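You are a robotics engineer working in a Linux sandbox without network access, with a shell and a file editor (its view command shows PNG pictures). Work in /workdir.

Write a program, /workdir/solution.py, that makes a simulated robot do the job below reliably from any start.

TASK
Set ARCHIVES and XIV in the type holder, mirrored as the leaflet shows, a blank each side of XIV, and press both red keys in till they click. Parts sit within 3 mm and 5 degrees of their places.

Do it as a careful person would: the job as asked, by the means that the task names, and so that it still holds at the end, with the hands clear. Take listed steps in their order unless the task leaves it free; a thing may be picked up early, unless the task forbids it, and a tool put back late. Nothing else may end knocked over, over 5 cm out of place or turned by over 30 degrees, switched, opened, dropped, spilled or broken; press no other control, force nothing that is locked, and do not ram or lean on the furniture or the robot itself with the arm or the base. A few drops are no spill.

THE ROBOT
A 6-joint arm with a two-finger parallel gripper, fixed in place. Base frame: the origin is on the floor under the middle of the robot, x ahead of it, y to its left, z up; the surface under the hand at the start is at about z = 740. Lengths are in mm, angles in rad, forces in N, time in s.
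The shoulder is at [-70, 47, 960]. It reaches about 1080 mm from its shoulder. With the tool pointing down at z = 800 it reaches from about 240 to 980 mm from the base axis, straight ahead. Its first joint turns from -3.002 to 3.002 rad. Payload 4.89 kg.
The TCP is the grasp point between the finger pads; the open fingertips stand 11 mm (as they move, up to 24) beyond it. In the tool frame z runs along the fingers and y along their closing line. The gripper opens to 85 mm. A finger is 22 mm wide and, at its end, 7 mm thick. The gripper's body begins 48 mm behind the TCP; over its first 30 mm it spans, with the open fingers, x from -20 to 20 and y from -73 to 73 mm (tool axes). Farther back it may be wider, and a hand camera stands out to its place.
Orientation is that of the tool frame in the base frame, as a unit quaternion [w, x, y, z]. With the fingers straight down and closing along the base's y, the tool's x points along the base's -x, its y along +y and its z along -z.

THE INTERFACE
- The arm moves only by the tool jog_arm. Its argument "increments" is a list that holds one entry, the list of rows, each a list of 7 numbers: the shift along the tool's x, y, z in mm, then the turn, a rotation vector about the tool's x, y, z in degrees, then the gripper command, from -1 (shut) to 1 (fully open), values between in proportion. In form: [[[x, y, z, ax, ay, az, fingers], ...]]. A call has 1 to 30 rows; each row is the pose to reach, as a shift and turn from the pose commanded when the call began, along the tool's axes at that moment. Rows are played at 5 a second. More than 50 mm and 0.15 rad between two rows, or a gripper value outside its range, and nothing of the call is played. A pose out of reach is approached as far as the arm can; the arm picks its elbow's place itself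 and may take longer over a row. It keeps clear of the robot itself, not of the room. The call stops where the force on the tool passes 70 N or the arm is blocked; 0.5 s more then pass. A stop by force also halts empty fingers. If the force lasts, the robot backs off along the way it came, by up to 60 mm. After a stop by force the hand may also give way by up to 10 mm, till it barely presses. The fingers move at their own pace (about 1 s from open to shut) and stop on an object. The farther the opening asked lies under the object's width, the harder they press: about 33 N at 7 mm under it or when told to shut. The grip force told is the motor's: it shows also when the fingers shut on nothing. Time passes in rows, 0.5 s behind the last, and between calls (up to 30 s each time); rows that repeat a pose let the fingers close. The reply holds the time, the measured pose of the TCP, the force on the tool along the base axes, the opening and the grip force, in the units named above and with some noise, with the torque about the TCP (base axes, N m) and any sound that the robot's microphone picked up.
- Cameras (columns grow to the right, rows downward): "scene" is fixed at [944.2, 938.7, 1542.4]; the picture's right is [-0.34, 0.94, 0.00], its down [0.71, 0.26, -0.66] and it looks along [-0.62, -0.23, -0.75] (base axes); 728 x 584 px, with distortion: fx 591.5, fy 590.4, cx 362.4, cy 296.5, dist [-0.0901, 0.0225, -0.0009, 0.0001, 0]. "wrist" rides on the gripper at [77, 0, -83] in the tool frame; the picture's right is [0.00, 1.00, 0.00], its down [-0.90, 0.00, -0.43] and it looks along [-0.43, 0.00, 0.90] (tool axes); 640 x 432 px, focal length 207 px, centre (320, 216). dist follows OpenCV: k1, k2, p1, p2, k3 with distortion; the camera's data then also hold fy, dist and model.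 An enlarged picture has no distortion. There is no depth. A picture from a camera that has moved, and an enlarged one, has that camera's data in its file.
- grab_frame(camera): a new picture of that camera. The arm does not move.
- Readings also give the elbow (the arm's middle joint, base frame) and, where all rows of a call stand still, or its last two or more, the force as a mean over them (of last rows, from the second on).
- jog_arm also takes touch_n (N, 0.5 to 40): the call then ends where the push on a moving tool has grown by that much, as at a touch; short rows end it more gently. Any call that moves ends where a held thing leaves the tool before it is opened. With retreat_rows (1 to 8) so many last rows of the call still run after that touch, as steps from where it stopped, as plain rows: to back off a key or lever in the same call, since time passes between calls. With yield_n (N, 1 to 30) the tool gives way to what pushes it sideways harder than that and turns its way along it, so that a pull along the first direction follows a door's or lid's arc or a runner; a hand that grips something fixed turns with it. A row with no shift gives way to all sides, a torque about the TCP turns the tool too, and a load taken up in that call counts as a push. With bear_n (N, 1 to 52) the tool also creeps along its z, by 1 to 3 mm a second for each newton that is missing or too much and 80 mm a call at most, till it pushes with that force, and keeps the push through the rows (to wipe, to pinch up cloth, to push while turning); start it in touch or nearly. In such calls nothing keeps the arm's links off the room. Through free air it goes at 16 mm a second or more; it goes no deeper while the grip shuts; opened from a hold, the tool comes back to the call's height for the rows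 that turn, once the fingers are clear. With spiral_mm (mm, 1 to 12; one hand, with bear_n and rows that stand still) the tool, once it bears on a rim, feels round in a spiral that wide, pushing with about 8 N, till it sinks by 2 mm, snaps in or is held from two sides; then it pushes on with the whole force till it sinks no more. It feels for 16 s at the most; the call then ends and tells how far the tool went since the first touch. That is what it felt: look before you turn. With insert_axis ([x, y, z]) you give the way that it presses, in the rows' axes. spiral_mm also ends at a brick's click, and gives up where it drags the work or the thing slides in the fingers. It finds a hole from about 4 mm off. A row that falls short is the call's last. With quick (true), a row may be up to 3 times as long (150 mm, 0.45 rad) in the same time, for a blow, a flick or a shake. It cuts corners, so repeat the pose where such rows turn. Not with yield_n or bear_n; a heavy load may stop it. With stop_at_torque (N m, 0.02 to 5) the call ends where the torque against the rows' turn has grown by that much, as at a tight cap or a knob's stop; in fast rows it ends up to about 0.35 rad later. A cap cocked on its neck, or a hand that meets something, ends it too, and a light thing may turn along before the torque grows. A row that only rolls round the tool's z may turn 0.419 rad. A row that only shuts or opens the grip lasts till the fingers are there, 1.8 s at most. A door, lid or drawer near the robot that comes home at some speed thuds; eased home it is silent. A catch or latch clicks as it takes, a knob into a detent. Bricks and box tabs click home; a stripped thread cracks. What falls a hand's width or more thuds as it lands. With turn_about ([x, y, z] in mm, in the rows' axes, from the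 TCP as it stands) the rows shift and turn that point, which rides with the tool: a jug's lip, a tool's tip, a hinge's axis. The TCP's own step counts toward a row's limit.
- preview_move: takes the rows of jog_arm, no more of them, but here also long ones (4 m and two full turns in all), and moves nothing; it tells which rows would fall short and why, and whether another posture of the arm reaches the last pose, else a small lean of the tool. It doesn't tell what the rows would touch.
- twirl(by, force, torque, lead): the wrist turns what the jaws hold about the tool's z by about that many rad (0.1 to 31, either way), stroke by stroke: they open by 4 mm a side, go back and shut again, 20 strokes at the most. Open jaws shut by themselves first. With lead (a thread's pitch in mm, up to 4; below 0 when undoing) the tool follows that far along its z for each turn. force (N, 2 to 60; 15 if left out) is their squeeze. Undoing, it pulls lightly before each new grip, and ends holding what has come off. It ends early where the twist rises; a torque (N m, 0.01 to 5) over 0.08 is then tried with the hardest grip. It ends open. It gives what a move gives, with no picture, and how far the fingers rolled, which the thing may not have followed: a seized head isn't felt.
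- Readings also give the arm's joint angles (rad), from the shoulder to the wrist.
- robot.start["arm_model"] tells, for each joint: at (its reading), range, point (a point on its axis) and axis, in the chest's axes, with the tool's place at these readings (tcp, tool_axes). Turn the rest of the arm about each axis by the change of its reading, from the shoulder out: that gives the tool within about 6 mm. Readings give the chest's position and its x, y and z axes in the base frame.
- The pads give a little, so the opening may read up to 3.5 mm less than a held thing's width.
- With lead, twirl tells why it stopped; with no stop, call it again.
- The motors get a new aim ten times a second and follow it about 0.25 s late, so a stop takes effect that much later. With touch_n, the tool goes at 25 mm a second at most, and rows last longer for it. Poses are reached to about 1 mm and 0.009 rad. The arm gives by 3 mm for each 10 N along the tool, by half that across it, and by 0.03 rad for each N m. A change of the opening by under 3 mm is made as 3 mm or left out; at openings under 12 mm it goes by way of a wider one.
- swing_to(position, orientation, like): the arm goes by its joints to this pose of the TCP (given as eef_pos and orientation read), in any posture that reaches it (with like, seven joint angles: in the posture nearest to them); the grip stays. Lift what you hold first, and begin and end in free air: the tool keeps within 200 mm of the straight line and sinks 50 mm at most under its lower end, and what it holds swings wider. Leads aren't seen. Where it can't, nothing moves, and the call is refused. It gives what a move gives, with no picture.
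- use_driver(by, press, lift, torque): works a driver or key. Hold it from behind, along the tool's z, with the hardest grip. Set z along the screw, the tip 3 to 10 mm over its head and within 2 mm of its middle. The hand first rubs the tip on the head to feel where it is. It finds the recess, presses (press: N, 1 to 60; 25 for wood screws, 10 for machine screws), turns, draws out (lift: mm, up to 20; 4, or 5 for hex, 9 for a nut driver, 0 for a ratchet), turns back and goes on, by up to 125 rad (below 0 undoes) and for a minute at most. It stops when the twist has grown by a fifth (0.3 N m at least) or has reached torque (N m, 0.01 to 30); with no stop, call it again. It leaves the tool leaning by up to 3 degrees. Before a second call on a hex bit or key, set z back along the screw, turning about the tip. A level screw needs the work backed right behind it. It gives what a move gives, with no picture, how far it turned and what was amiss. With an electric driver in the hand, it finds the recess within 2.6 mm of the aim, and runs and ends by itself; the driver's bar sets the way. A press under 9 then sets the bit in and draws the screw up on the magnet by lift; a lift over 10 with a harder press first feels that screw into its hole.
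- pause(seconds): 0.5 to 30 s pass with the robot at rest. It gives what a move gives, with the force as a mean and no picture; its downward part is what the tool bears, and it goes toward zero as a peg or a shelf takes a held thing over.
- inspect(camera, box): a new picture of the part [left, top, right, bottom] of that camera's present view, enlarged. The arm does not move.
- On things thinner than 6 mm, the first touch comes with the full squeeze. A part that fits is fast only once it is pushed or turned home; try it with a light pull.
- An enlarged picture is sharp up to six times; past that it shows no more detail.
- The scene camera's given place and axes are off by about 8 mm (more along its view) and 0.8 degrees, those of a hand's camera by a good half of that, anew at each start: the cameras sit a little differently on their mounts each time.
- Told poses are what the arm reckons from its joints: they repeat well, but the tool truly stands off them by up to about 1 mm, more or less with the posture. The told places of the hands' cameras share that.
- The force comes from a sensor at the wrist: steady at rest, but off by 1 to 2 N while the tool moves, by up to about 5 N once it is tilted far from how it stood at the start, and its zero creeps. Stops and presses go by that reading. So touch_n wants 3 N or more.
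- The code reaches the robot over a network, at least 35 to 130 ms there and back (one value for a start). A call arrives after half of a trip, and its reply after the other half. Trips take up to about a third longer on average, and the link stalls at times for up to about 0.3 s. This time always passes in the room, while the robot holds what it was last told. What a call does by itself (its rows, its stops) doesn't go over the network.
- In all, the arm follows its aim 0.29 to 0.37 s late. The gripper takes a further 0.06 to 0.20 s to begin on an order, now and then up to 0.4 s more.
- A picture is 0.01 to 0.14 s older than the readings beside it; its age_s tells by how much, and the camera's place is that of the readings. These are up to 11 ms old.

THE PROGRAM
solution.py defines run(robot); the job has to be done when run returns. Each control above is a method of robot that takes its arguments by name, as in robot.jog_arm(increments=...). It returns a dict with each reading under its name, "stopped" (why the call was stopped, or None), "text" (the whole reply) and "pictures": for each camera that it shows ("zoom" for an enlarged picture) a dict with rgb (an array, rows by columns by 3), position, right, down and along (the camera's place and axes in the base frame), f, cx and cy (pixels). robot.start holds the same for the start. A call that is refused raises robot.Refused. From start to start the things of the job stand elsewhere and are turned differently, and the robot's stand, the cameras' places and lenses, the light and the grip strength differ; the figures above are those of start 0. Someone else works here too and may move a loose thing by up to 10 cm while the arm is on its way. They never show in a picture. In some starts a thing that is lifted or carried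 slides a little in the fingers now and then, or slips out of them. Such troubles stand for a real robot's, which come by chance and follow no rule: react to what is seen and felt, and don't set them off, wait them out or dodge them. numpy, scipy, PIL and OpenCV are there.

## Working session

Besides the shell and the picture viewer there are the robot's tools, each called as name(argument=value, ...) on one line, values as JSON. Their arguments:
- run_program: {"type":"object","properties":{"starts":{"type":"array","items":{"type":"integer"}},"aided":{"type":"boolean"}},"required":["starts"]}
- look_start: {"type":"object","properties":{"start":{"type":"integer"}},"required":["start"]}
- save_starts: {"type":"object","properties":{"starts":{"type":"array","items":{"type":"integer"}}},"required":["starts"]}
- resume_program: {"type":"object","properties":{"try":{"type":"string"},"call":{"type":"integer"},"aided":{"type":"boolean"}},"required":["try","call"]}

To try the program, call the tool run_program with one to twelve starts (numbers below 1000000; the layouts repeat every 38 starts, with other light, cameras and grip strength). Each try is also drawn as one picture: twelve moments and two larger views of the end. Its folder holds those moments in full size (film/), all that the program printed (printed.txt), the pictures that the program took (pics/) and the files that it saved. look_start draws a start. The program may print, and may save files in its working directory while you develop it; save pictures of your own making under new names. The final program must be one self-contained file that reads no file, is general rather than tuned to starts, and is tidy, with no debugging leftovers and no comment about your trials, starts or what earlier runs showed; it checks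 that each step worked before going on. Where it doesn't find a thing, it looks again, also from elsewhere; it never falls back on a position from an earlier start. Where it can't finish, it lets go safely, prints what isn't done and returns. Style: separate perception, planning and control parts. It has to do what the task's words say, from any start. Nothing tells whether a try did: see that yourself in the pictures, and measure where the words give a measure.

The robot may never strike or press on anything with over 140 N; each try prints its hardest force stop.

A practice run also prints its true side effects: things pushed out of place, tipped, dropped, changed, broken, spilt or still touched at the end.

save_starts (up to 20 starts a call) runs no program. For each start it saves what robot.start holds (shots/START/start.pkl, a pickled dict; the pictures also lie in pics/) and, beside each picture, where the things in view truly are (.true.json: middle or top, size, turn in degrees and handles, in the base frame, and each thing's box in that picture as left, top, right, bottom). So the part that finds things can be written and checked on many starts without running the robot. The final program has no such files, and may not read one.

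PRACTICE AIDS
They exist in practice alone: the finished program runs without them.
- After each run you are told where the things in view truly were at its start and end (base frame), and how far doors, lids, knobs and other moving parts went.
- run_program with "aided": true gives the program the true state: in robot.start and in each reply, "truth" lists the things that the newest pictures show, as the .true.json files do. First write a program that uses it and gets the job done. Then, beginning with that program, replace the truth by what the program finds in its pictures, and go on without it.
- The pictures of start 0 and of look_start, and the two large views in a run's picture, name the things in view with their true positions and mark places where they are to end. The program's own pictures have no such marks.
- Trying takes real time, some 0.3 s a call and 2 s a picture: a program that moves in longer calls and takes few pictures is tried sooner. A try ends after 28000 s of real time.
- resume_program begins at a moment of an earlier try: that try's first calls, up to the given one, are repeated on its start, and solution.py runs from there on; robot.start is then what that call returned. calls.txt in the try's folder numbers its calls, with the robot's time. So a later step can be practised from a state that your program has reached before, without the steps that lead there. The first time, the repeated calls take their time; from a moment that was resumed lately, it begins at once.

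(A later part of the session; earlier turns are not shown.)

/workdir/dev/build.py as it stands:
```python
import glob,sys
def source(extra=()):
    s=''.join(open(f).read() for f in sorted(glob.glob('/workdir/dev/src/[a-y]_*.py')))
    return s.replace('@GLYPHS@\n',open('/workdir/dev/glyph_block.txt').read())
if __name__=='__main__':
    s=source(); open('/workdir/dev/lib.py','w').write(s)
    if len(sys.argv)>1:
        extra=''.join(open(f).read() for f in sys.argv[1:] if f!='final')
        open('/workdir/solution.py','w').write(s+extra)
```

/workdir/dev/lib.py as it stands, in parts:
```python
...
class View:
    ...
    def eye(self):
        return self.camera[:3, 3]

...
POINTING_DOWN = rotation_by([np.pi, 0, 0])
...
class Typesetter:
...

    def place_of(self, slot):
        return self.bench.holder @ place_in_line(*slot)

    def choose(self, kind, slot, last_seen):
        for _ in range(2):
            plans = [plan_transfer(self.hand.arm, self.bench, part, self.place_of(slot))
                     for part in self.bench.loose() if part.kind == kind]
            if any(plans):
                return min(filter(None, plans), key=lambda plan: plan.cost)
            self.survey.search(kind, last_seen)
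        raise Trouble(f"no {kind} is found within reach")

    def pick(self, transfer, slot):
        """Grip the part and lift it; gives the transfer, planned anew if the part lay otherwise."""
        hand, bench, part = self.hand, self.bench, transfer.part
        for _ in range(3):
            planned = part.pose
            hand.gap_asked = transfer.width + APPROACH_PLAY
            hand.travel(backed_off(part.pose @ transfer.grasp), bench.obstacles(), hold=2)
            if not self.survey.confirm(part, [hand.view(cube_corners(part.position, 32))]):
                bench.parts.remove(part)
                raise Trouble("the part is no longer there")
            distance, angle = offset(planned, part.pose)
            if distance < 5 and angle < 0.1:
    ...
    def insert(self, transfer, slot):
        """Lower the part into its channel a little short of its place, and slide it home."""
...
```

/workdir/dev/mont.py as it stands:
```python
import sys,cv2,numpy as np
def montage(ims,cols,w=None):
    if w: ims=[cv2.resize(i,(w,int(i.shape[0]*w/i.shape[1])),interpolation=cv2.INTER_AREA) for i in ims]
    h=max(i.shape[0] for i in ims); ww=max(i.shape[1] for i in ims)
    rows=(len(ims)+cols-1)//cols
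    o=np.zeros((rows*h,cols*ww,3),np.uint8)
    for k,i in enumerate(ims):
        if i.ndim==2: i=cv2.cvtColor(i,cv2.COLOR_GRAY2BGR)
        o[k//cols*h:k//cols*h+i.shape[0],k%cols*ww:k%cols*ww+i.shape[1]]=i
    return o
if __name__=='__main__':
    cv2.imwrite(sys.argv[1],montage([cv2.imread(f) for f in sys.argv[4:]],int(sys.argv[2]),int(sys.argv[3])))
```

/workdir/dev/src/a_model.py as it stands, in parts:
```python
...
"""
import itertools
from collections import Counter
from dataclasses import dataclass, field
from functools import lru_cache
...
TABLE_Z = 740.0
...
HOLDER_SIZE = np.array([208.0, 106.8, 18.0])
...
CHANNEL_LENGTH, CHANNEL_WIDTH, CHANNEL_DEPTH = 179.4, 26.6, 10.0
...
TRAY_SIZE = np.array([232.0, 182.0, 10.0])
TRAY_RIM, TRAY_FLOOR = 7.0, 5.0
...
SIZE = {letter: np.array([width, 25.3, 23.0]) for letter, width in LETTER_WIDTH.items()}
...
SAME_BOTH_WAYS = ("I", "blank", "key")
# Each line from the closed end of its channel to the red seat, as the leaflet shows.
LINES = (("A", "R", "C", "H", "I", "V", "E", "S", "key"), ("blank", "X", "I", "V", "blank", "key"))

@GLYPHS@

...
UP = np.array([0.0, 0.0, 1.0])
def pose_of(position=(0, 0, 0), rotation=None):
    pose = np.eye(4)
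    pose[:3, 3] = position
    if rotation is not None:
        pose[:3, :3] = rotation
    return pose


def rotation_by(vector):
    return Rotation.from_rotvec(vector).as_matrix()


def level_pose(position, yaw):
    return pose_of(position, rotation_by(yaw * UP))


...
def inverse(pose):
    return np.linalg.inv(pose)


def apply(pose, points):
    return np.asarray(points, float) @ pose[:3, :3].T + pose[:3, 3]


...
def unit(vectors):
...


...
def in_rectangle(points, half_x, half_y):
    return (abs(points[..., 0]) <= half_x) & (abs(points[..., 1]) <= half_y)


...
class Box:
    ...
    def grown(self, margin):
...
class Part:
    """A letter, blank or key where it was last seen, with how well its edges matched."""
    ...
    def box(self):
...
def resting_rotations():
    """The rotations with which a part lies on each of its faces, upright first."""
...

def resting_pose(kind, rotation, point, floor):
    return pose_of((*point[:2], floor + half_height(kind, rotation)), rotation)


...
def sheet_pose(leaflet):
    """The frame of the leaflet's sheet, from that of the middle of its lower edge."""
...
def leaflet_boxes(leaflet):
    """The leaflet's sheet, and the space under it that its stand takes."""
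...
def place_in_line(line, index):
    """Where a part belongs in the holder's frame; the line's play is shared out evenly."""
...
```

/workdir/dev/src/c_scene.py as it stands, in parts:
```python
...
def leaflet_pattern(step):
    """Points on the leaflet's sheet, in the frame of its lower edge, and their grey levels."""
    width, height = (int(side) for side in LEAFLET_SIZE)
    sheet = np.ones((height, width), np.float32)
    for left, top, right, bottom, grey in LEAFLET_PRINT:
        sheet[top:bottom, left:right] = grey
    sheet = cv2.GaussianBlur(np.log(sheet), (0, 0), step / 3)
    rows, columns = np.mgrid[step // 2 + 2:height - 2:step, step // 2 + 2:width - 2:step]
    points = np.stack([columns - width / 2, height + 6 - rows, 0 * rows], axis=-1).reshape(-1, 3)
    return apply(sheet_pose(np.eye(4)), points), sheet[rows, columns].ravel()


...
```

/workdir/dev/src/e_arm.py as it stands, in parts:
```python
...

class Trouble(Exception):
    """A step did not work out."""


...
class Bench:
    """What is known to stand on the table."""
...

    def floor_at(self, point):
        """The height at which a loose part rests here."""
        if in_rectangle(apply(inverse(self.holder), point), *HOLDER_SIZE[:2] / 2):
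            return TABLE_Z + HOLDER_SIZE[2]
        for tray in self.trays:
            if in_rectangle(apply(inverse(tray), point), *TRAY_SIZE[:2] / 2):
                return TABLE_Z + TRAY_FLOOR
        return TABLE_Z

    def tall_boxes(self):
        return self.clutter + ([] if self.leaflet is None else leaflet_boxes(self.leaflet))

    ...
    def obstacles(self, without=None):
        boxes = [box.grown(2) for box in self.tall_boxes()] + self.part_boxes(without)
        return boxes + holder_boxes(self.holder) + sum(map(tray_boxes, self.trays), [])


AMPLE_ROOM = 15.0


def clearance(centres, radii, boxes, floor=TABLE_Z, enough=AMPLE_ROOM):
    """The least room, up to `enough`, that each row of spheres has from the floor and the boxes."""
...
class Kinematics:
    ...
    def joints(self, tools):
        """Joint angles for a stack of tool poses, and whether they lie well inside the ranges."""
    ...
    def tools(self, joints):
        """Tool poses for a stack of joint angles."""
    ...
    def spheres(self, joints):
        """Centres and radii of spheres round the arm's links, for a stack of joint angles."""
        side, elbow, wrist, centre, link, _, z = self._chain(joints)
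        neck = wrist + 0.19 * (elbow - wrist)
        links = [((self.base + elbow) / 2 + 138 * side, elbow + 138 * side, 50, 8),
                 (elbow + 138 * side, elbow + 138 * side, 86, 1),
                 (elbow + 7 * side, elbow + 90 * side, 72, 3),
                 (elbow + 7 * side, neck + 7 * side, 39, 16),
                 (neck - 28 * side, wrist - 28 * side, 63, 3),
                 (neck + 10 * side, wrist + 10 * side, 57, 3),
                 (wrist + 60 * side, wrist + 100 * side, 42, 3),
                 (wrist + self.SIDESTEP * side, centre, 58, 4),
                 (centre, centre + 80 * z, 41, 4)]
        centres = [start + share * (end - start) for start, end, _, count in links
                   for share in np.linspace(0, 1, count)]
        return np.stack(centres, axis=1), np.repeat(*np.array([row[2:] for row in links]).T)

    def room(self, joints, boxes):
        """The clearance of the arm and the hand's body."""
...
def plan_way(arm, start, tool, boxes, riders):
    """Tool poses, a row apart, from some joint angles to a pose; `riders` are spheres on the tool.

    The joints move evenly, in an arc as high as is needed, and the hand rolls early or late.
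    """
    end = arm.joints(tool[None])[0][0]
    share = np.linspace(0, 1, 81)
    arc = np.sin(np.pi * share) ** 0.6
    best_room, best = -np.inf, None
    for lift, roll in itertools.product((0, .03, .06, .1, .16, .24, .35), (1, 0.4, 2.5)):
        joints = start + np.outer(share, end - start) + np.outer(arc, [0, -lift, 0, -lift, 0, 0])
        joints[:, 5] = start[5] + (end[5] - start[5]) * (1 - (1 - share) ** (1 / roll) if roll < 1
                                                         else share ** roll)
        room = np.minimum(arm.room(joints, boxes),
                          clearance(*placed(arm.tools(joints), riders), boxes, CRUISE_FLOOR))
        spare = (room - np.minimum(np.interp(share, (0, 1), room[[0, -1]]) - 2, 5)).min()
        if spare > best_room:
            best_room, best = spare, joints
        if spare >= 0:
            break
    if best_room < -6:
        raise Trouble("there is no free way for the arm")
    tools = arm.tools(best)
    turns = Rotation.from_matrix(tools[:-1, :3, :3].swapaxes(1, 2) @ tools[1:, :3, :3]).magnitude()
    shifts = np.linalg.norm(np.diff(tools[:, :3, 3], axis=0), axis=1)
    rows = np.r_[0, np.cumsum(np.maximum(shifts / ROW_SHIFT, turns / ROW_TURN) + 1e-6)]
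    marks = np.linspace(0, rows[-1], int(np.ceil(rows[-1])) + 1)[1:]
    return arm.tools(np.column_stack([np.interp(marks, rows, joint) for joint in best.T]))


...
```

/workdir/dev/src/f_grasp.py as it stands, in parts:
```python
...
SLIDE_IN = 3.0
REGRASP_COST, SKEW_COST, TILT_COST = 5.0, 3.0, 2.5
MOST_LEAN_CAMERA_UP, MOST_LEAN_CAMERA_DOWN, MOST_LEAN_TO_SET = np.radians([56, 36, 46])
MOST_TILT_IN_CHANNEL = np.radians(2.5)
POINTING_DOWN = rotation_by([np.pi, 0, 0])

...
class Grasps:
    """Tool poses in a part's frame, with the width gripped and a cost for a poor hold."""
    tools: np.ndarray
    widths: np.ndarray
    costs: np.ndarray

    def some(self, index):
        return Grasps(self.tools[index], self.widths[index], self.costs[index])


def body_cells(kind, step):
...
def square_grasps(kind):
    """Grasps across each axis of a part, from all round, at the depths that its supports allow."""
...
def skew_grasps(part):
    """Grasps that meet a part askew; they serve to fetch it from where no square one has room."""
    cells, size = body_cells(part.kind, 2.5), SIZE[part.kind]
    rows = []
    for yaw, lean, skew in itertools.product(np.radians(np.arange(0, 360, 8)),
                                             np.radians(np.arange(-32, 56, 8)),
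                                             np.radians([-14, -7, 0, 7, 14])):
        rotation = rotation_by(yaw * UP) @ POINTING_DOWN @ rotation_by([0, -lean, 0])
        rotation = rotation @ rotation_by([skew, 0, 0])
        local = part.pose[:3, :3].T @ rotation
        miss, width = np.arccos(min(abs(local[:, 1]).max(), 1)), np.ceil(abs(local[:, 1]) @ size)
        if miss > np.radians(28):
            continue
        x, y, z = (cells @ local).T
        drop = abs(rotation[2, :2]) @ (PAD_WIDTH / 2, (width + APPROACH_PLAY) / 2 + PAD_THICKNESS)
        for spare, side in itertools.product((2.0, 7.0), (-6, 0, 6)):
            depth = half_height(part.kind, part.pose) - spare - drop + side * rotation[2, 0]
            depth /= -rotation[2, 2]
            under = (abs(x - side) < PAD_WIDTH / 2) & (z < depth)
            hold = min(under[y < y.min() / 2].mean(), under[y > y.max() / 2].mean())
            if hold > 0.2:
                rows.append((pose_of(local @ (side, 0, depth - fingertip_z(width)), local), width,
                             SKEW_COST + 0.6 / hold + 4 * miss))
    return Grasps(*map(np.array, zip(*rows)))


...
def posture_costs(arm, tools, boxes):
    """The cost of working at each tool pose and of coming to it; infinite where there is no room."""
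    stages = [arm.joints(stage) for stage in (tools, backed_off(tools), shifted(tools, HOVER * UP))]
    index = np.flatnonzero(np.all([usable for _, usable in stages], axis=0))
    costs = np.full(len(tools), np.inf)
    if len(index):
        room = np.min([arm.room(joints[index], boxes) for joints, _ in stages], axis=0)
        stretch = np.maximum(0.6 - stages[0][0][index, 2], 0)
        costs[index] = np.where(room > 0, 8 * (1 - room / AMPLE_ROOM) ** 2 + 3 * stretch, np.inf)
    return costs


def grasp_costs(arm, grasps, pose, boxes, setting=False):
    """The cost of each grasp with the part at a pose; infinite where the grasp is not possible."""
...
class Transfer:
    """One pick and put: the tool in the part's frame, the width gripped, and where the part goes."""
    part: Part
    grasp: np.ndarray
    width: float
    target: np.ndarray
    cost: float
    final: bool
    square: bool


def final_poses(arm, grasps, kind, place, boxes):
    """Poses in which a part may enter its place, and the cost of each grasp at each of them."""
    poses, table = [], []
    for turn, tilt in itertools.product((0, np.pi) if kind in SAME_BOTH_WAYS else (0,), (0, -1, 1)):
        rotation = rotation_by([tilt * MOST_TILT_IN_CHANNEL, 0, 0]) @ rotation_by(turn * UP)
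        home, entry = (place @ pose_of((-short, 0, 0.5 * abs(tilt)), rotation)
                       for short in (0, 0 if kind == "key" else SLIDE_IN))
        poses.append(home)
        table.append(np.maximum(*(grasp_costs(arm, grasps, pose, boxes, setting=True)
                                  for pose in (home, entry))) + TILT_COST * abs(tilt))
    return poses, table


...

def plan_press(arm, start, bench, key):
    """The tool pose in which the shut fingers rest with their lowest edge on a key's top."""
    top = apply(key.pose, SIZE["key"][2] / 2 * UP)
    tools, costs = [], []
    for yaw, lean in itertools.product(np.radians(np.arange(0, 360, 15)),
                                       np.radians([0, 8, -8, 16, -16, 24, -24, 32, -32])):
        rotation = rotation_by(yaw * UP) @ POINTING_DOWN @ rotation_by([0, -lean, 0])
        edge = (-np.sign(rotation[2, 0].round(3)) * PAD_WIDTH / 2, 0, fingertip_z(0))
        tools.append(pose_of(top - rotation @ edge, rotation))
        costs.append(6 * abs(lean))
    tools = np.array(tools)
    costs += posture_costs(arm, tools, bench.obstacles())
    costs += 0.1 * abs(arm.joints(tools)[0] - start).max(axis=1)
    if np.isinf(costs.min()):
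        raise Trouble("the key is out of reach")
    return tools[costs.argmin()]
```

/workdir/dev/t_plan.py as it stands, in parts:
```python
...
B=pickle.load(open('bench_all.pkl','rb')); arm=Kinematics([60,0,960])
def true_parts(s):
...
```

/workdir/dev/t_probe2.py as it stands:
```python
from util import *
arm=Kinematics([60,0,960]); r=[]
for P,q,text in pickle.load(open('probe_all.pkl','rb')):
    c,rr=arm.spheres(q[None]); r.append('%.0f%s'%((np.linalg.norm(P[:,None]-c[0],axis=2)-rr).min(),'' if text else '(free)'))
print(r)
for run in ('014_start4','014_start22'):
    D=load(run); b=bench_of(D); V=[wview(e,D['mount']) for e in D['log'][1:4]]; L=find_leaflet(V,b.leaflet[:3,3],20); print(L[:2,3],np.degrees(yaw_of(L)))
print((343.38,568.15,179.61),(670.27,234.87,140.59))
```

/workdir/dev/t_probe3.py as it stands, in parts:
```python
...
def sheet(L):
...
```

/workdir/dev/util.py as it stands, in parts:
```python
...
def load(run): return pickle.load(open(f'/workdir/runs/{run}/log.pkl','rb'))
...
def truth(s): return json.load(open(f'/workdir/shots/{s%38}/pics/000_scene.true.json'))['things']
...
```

```bash
cd /workdir/dev && python3 - <<'E'
p='src/e_arm.py'; s=open(p).read()
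old=s[s.index("        neck = wrist + 0.19"):s.index("        centres = [start + share")]
new='''        along = unit(wrist - elbow)
        keel = wrist + 36 * np.cross(side, along)
        links = [((self.base + elbow) / 2 + 138 * side, elbow + 138 * side, 50, 8),
                 (elbow + 138 * side, elbow + 138 * side, 86, 1),
                 (elbow + 7 * side, elbow + 90 * side, 72, 3),
                 (elbow + 7 * side, wrist + 7 * side, 39, 20),
                 (keel - 76 * along - 24 * side, keel + 24 * along - 24 * side, 21, 6),
                 (keel - 76 * along + 14 * side, keel + 24 * along + 14 * side, 21, 6),
                 (wrist - 25 * side, wrist + 100 * side, 42, 6),
                 (wrist + self.SIDESTEP * side, centre, 58, 4),
                 (centre, centre + 80 * z, 41, 4)]
'''
s=s.replace(old,new); open(p,'w').write(s)
p='src/c_scene.py'; s=open(p).read()
s=s.replace("""    points = np.stack([columns - width / 2, height + 6 - rows, 0 * rows], axis=-1).reshape(-1, 3)
    return apply(sheet_pose(np.eye(4)), points), sheet[rows, columns].ravel()""","""    points = np.stack([columns - width / 2 - 3, height + 6 - rows, 0 * rows], axis=-1)
    return apply(sheet_pose(np.eye(4)), points.reshape(-1, 3)), sheet[rows, columns].ravel()""")
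open(p,'w').write(s)
E
python3 build.py; python3 t_probe2.py; cat t_why3.py; cat > t_why4.py <<'E'
from t_plan import *
s=22; H,P=true_parts(s); _,Lf,Tr,Hm,_=B[s]; Lf=level_pose((670.27,234.87,740),np.radians(140.59))
bench=Bench(H,Lf,Tr,[Box(*b) for b in Hm],[Part(k,H@place_in_line(l,i)) for l in (0,1) for i,k in enumerate(LINES[l][:-1])])
print('seat',(H@place_in_line(0,8))[:3,3],(H@place_in_line(1,5))[:3,3])
for axis in (0,1):
  for lean in range(-50,51,10):
    out=[]
    for tilt in (0,-2.5,2.5,-5,5):
      best=-99
      for flip in (0,np.pi):
        R=H[:3,:3]@rotation_by(np.radians(tilt)*np.eye(3)[1-axis])@rotation_by(np.radians(lean)*np.eye(3)[axis])@rotation_by((flip+(np.pi/2 if axis==0 else 0))*UP)@POINTING_DOWN
        T=pose_of((H@place_in_line(0,8))[:3,3]+12*UP-R[:,2]*10,R); q,ok=arm.joints(T[None])
        if q[0,2]>0.05: best=max(best,arm.room(q,leaflet_boxes(Lf))[0]); e=q[0,2]
      out.append('%4.0f(%.2f)'%(best,e) if best>-99 else '     -    ')
    print(axis,lean,*out)
E
python3 t_why4.py
```

```text
['2', '-3', '-3', '-4', '-1', '-3', '-9', '-8', '-0', '-3', '-5', '-9(free)', '-1', '2', '-1', '2', '-10', '-3', '2', '7(free)', '4', '-3(free)', '-2', '2', '3', '4', '-1', '-3', '-8', '-8', '-1', '-2', '-2', '0', '6', '-5', '4']
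[343.42 568.04] 179.2181666046967
[670.59 235.71] 140.5038717307003
(343.38, 568.15, 179.61) (670.27, 234.87, 140.59)
from t_plan import *
for s,what in ((4,'I'),(6,'H')):
    H,P=true_parts(s); _,Lf,Tr,Hm,_=B[s]; q=max([p for p in P if p.kind==what],key=lambda p:p.position[0])
    print(s,q.position,np.degrees(yaw_of(q.pose)),q.pose[2,:3],apply(inverse(Lf),q.position))
    rows=[]
    for yaw,ln,sk in itertools.product(range(0,360,6),range(-35,66,5),range(-30,31,5)):
        R=rotation_by(np.radians(yaw)*UP)@POINTING_DOWN@rotation_by([0,-np.radians(ln),0])@rotation_by([np.radians(sk),0,0])
        rows.append((pose_of(q.position-R[:,2]*17+2*UP,R),yaw,ln,sk,np.degrees(np.arccos(min(1,abs(q.pose[:3,:3].T@R[:,1]).max())))))
    T=np.array([r[0] for r in rows]); I=np.array([r[1:] for r in rows]); j,ok=arm.joints(T)
    a=arm.room(j,leaflet_boxes(Lf)); h=arm.room(j,[Box(*b) for b in Hm]) if s==4 else a*0+15
    for sk in (0,5,10,15,20,25,30):
        for lim in (15,28,46):
            m=ok&(abs(I[:,2])==sk)&(I[:,3]<lim)
            if m.any():
                i=np.flatnonzero(m)[np.minimum(a,h)[m].argmax()]; print('  skew',sk,'lim',lim,I[i],j[i],'arm %.0f hamper %.0f'%(a[i],h[i]))
seat [878.26 529.47 762.  ] [830.19 537.85 762.  ]
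0 -50      -          -          -          -          -    
0 -40      -          -          -          -          -    
0 -30      -          -          -          -          -    
0 -20      -          -          -          -          -    
0 -10      -          -          -          -          -    
0 0      -          -          -          -          -    
0 10      -          -          -          -          -    
0 20  -43(0.30)  -71(0.15)  -24(0.40)      -      -10(0.48)
0 30   -6(0.56)  -16(0.51)    2(0.61)  -27(0.44)   10(0.66)
0 40   -0(0.69)   -7(0.65)    5(0.72)  -15(0.61)   10(0.76)
0 50  -16(0.73)  -21(0.70)  -12(0.76)  -27(0.67)   -8(0.79)
1 -50      -          -          -          -          -    
1 -40      -          -          -          -          -    
1 -30      -          -          -          -          -    
1 -20      -          -          -          -          -    
1 -10      -          -          -          -          -    
1 0      -          -          -          -          -    
1 10      -          -          -          -          -    
1 20  -51(0.25)      -      -33(0.37)      -      -18(0.46)
1 30  -18(0.54)  -30(0.48)   -9(0.60)  -44(0.40)   -1(0.65)
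1 40   -8(0.69)  -15(0.65)   -3(0.73)  -22(0.60)   -1(0.76)
1 50  -25(0.77)  -26(0.74)  -24(0.79)  -27(0.71)  -24(0.82)
```

```bash
cd /workdir/dev && sed -i "s/for s,what in ((4,'I'),(6,'H')):/for s,what in ((4,'I'),):/" t_why3.py && python3 t_why3.py; python3 - <<'E'
import json
for t in json.load(open('/workdir/shots/4/pics/000_scene.true.json'))['things']:
    if 'letter i' in t['name']: print(t)
E
python3 - <<'E'
import sys; sys.path.insert(0,'/workdir/dev')
from util import *
rows=[]
for s in [*range(0,11),*range(12,19),*range(20,25)]:
    T=truth(s); f=max((t for t in T if 'holder' not in t['name']),key=lambda t:np.hypot(t['centre'][0]-60,t['centre'][1])); h=[t for t in T if 'holder' in t['name']][0]
    print(s,'far',f['name'],round(np.hypot(f['centre'][0]-60,f['centre'][1])),'holder',round(np.hypot(h['centre'][0]-60,h['centre'][1])),'lying',[t['name'].split()[1] for t in T if t['tilt']>45 and 'key' not in t['name']],len(T))
E
```

```text
4 [724.  790.  751.5] -2.0 [0. 0. 1.] [-378.14 -224.46   11.5 ]
  skew 0 lim 15 [258.  55.   0.  10.] [ 0.6   1.45  0.59  2.85  0.97 -0.5 ] arm -28 hamper -22
  skew 0 lim 28 [258.  55.   0.  10.] [ 0.6   1.45  0.59  2.85  0.97 -0.5 ] arm -28 hamper -22
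  skew 0 lim 46 [258.  55.   0.  10.] [ 0.6   1.45  0.59  2.85  0.97 -0.5 ] arm -28 hamper -22
  skew 5 lim 15 [252.    55.    -5.    12.24] [ 0.6   1.45  0.59  2.85  0.96 -0.44] arm -27 hamper -22
  skew 5 lim 28 [252.    55.    -5.    12.24] [ 0.6   1.45  0.59  2.85  0.96 -0.44] arm -27 hamper -22
  skew 5 lim 46 [252.    55.    -5.    12.24] [ 0.6   1.45  0.59  2.85  0.96 -0.44] arm -27 hamper -22
  skew 10 lim 15 [246.   55.  -10.   14.9] [ 0.59  1.46  0.59  2.86  0.96 -0.38] arm -27 hamper -21
  skew 10 lim 28 [246.   55.  -10.   14.9] [ 0.59  1.46  0.59  2.86  0.96 -0.38] arm -27 hamper -21
  skew 10 lim 46 [246.   55.  -10.   14.9] [ 0.59  1.46  0.59  2.86  0.96 -0.38] arm -27 hamper -21
  skew 15 lim 15 [276.    55.    15.     9.59] [ 0.59  1.46  0.6   2.88  0.96 -0.67] arm -27 hamper -22
  skew 15 lim 28 [240.    50.   -15.    18.93] [ 0.6   1.44  0.57  2.74  0.98 -0.34] arm -27 hamper -22
  skew 15 lim 46 [240.    50.   -15.    18.93] [ 0.6   1.44  0.57  2.74  0.98 -0.34] arm -27 hamper -22
  skew 20 lim 15 [282.   55.   20.   11.6] [ 0.59  1.47  0.59  2.9   0.94 -0.72] arm -27 hamper -24
  skew 20 lim 28 [282.   55.   20.   11.6] [ 0.59  1.47  0.59  2.9   0.94 -0.72] arm -27 hamper -24
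  skew 20 lim 46 [282.   55.   20.   11.6] [ 0.59  1.47  0.59  2.9   0.94 -0.72] arm -27 hamper -24
  skew 25 lim 15 [288.    55.    25.    14.06] [ 0.59  1.48  0.59  2.93  0.93 -0.76] arm -26 hamper -26
  skew 25 lim 28 [288.    55.    25.    14.06] [ 0.59  1.48  0.59  2.93  0.93 -0.76] arm -26 hamper -26
  skew 25 lim 46 [288.    55.    25.    14.06] [ 0.59  1.48  0.59  2.93  0.93 -0.76] arm -26 hamper -26
  skew 30 lim 15 [294.    60.    30.    14.49] [ 0.57  1.55  0.52  3.02  0.84 -0.72] arm -40 hamper -40
  skew 30 lim 28 [228.    50.   -30.    24.55] [ 0.57  1.49  0.5   2.74  0.85 -0.22] arm -22 hamper -27
  skew 30 lim 46 [228.    50.   -30.    24.55] [ 0.57  1.49  0.5   2.74  0.85 -0.22] arm -22 hamper -27
{'name': 'letter i type', 'centre': [724.0, 790.0, 752.0], 'size': [12.0, 25.0, 23.0], 'yaw': -2.0, 'tilt': 0, 'foot_top_z': [740.0, 763.0], 'box': [216, 248, 230, 263]}
{'name': 'letter i type', 'centre': [542.0, 716.0, 757.0], 'size': [12.0, 25.0, 23.0], 'yaw': -168.0, 'tilt': 0, 'foot_top_z': [745.0, 768.0], 'box': [299, 273, 312, 289]}
0 far letter r type 921 holder 835 lying [] 16
1 far letter i type 891 holder 825 lying [] 16
2 far letter h type 866 holder 866 lying [] 16
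3 far letter h type 941 holder 796 lying [] 16
4 far letter i type 1032 holder 850 lying [] 16
5 far letter e type 942 holder 841 lying [] 16
6 far letter h type 935 holder 821 lying [] 16
7 far letter h type 912 holder 775 lying [] 16
8 far letter r type 912 holder 820 lying [] 16
9 far letter r type 833 holder 828 lying [] 16
10 far letter i type 934 holder 836 lying [] 16
12 far letter i type 882 holder 780 lying [] 16
13 far letter h type 877 holder 811 lying [] 16
14 far letter r type 874 holder 817 lying [] 16
15 far letter h type 914 holder 774 lying [] 16
16 far letter c type 907 holder 750 lying [] 16
17 far letter s type 926 holder 858 lying [] 16
18 far letter h type 843 holder 809 lying ['i'] 16
20 far letter i type 936 holder 767 lying [] 16
21 far letter i type 919 holder 761 lying [] 16
22 far letter h type 937 holder 902 lying [] 16
23 far letter h type 843 holder 734 lying [] 16
24 far letter r type 791 holder 770 lying [] 16
```

```bash
cd /workdir/dev && python3 - <<'E'
p='src/f_grasp.py'; s=open(p).read()
s=s.replace("""MOST_TILT_IN_CHANNEL = np.radians(2.5)
""","""TILT_IN_CHANNEL = np.radians(2.5)
""")
s=s.replace("for spare, side in itertools.product((2.0, 7.0), (-6, 0, 6)):","for spare, side in itertools.product((2.0, 7.0, 11.0), (-6, 0, 6)):")
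s=s.replace("if hold > 0.2:","if hold > 0.12:")
s=s.replace("""        costs[index] = np.where(room > 0, 8 * (1 - room / AMPLE_ROOM) ** 2 + 3 * stretch, np.inf)
""","""        tight = 8 * (1 - room / AMPLE_ROOM) ** 2 + 3 * np.maximum(MARGIN - room, 0)
        costs[index] = np.where(room > -MARGIN, tight + 3 * stretch, np.inf)
""")
old=s[s.index("def final_poses("):s.index("def plan_press(")]
new='''def resting_places(arm, bench, part, faces):
    """Poses of a part at the work spots, lying on each of some faces and turned all round."""
    return [resting_pose(part.kind, rotation_by(yaw * UP) @ resting_rotations()[face], spot,
                         bench.floor_at(spot))
            for spot in work_spots(arm, bench, part) for face in faces
            for yaw in np.radians(np.arange(0, 360, 30))]


def entry_shift(kind):
    """A part is lowered short of its place and then slid home; a key has its tapered nose."""
    return np.array([0.0 if kind == "key" else -SLIDE_IN, 0, 0])


def final_poses(arm, grasps, kind, place, boxes):
    """Poses in which a part may be let go in its place, and the cost of each grasp at each.

    The channel's play allows a little tilt, which helps at the end of the arm's reach.
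    """
    poses, table = [], []
    for turn in (0, np.pi) if kind in SAME_BOTH_WAYS else (0,):
        for tilt, lift in ((0, 0.0), (-1, 1.0), (1, 1.0), (-2, 3.0), (2, 3.0)):
            rotation = rotation_by([tilt * TILT_IN_CHANNEL, 0, 0]) @ rotation_by(turn * UP)
            home, entry = (place @ pose_of(shift + lift * UP, rotation)
                           for shift in (0, entry_shift(kind)))
            poses.append(home)
            table.append(np.maximum(*(grasp_costs(arm, grasps, pose, boxes, setting=True)
                                      for pose in (home, entry))) + TILT_COST * tilt ** 2)
    return poses, table


def cheapest(part, grasps, targets, totals, goals=0):
    """The transfer with the least total in a table of targets by grasps; goals come first."""
    target, grasp = np.unravel_index(totals.argmin(), totals.shape)
    return Transfer(part, grasps.tools[grasp], grasps.widths[grasp], targets[target],
                    totals.min(), target < goals, grasps.square)


def grasps_from_here(arm, part, boxes):
    """The square grasps, and if all are poor the best skew ones, costed for the part as it lies."""
    def costed(grasps):
        return replace(grasps, costs=grasps.costs + grasp_costs(arm, grasps, part.pose, boxes))

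    square = costed(square_grasps(part.kind))
    if square.costs.min() < SKEW_COST + 4:
        return [square]
    skew = costed(skew_grasps(part))
    return [square, skew.some(np.argsort(skew.costs)[:40])]


def plan_transfer(arm, bench, part, place):
    """The first transfer of the cheapest way to bring a part to its place, or None.

    Where no one grasp suits both ends, the way leads over work spots, where the part is regrasped.
    """
    grasps, boxes = square_grasps(part.kind), bench.obstacles(without=part)
    here, *skews = choices = grasps_from_here(arm, part, boxes)
    targets, table = final_poses(arm, grasps, part.kind, place, boxes)
    goals = len(targets)
    floor_cost = min(choice.costs.min() for choice in choices) + np.min(table)
    if np.isinf(floor_cost):
        return None
    # Work spots are tried with the part upright or as it lies; only then on its other faces.
    first = {0, face_down(part.pose)}
    for faces, good_enough in (((), floor_cost + REGRASP_COST + 1), (first, np.inf),
                               (set(range(6)) - first, np.inf)):
        for target in resting_places(arm, bench, part, sorted(faces)) if faces else ():
            targets.append(target)
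            table.append(grasp_costs(arm, grasps, target, boxes))
        costs = np.array(table)
        to_go = np.r_[np.zeros(goals), np.full(len(targets) - goals, np.inf)]
        for _ in range(3):
            onward = (costs + to_go[:, None]).min(axis=0)
            to_go[goals:] = (costs[goals:] + grasps.costs + onward).min(axis=1) + REGRASP_COST
        plans = [cheapest(part, here, targets, here.costs + costs + to_go[:, None], goals)]
        for skew in skews if len(targets) > goals else ():
            there = [grasp_costs(arm, skew, target, boxes) for target in targets[goals:]]
            plans.append(cheapest(part, skew, targets[goals:],
                                  skew.costs + there + to_go[goals:, None]))
        best = min(plans, key=lambda plan: plan.cost)
        if best.cost < good_enough:
            return best
    return None


def plan_aside(arm, bench, part, held=None):
    """The cheapest transfer of a part to any work spot, or None; `held` is a grasp already made."""
    boxes = bench.obstacles(without=part)
    choices = [held] if held else grasps_from_here(arm, part, boxes)
    for faces in ([face_down(part.pose)], range(6)):
        targets = resting_places(arm, bench, part, faces)
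        plans = [cheapest(part, grasps, targets, grasps.costs + [
            grasp_costs(arm, grasps, target, boxes) for target in targets])
            for grasps in choices if targets]
        plans = [plan for plan in plans if np.isfinite(plan.cost)]
        if plans:
            return min(plans, key=lambda plan: plan.cost)
    return None


'''
s=s.replace(old,new)
s=s.replace("""    costs: np.ndarray

    def some(self, index):
        return Grasps(self.tools[index], self.widths[index], self.costs[index])
""","""    costs: np.ndarray
    square: bool = True

    def some(self, index):
        return Grasps(self.tools[index], self.widths[index], self.costs[index], self.square)
""")
s=s.replace("""SKEW_COST + 0.6 / hold + 4 * miss))
    return Grasps(*map(np.array, zip(*rows)))""","""SKEW_COST + 0.6 / hold + 4 * miss))
    return Grasps(*map(np.array, zip(*rows)), square=False)""")
s=s.replace("""    square: bool


def resting_places""","""    square: bool

    def as_grasps(self):
        return Grasps(self.grasp[None], np.array([self.width]), np.zeros(1), self.square)


def resting_places""")
open(p,'w').write(s)

p='src/a_model.py'; s=open(p).read()
s=s.replace("from dataclasses import dataclass, field","from dataclasses import dataclass, field, replace")
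s=s.replace("import itertools\n","import itertools\nimport re\n")
s=s.replace('''def resting_pose(kind''','''def face_down(pose):
    """The number of the resting rotation that is nearest to how a part lies."""
    return int(np.argmax([face[2] @ pose[2, :3] for face in resting_rotations()]))


def resting_pose(kind''')
s=s.replace('''("blank", "X", "I", "V", "blank", "key"))
''','''("blank", "X", "I", "V", "blank", "key"))
SLOTS = [(line, index) for line, kinds in enumerate(LINES) for index in range(len(kinds))]
''')
open(p,'w').write(s)

p='src/e_arm.py'; s=open(p).read()
s=s.replace("boxes = [box.grown(2) for box in self.tall_boxes()]","boxes = [box.grown(MARGIN) for box in self.tall_boxes()]")
s=s.replace("AMPLE_ROOM = 15.0\n\n\n","")
s=s.replace('''class Trouble(Exception):''','''MARGIN, AMPLE_ROOM = 3.0, 15.0


class Trouble(Exception):''')
s=s.replace("if best_room < -6:","if best_room < -4:")
old=s[s.index("    def floor_at(self, point):"):s.index("    def tall_boxes(self):")]
new='''    def place_of(self, slot):
        return self.holder @ place_in_line(*slot)

    def over_holder(self, point, margin=0):
        return in_rectangle(apply(inverse(self.holder), point), *HOLDER_SIZE[:2] / 2 + margin)

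    def floor_at(self, point):
        """The height at which a loose part rests here."""
        if self.over_holder(point):
            return TABLE_Z + HOLDER_SIZE[2]
        for tray in self.trays:
            if in_rectangle(apply(inverse(tray), point), *TRAY_SIZE[:2] / 2):
                return TABLE_Z + TRAY_FLOOR
        return TABLE_Z

    def floors_at(self, point):
        """All heights at which a fallen part may rest here; on the holder there are several."""
        floor = self.floor_at(point)
        if not self.over_holder(point):
            return [floor]
        return [floor, floor - CHANNEL_DEPTH, floor - CHANNEL_DEPTH + SIZE["A"][2]]

'''
s=s.replace(old,new)
open(p,'w').write(s)
E
python3 build.py; sed -i 's/bench=Bench(H,Lf,Tr/bench=Bench(H,Lf@pose_of((2.8,-1.5,0)),Tr/' t_plan.py; (python3 t_plan.py 4 6 > /tmp/a.txt & python3 t_plan.py 22 0 > /tmp/b.txt; wait); cat /tmp/a.txt /tmp/b.txt
```

```text
4 66s A (10>10 r9) (10>10); R (-20>-20) (10>10); C; H (45>45) (10>10); I; V; E (35>35); S; blank; X; I FAIL; V; blank; key (-35>55) (0>0); key (-35>55 r8) (0>0)
6 63s A (10>10); R (10>10); C; H (SKEW -16>-16 r6) (0>0); I; V; E (-10>-10) (0>0); S; blank; X; I; V (0>0 r10); blank; key (-35>55) (0>0); key (0>0) (-35>55) (0>0)
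22 100s A (10>10)T; R (10>10 r9); C (-10>-10) (10>10); H (28>28 r11) (10>10); I (10>10) (20>20); V (28>28); E (10>10) (28>28)T; S (0>0) (35>35 r10)T; blank; X; I (20>20 r9) (0>0); V; blank (10>10); key (-35>55) (35>35 r6)T; key (-35>55) (20>20)
0 56s A (SKEW 16>16) (0>0); R (10>10); C (-10>-10) (0>0); H (10>10 r11); I; V; E (10>10) (0>0); S; blank; X; I; V; blank; key (-35>55) (0>0); key (0>0) (-35>55) (0>0)
```

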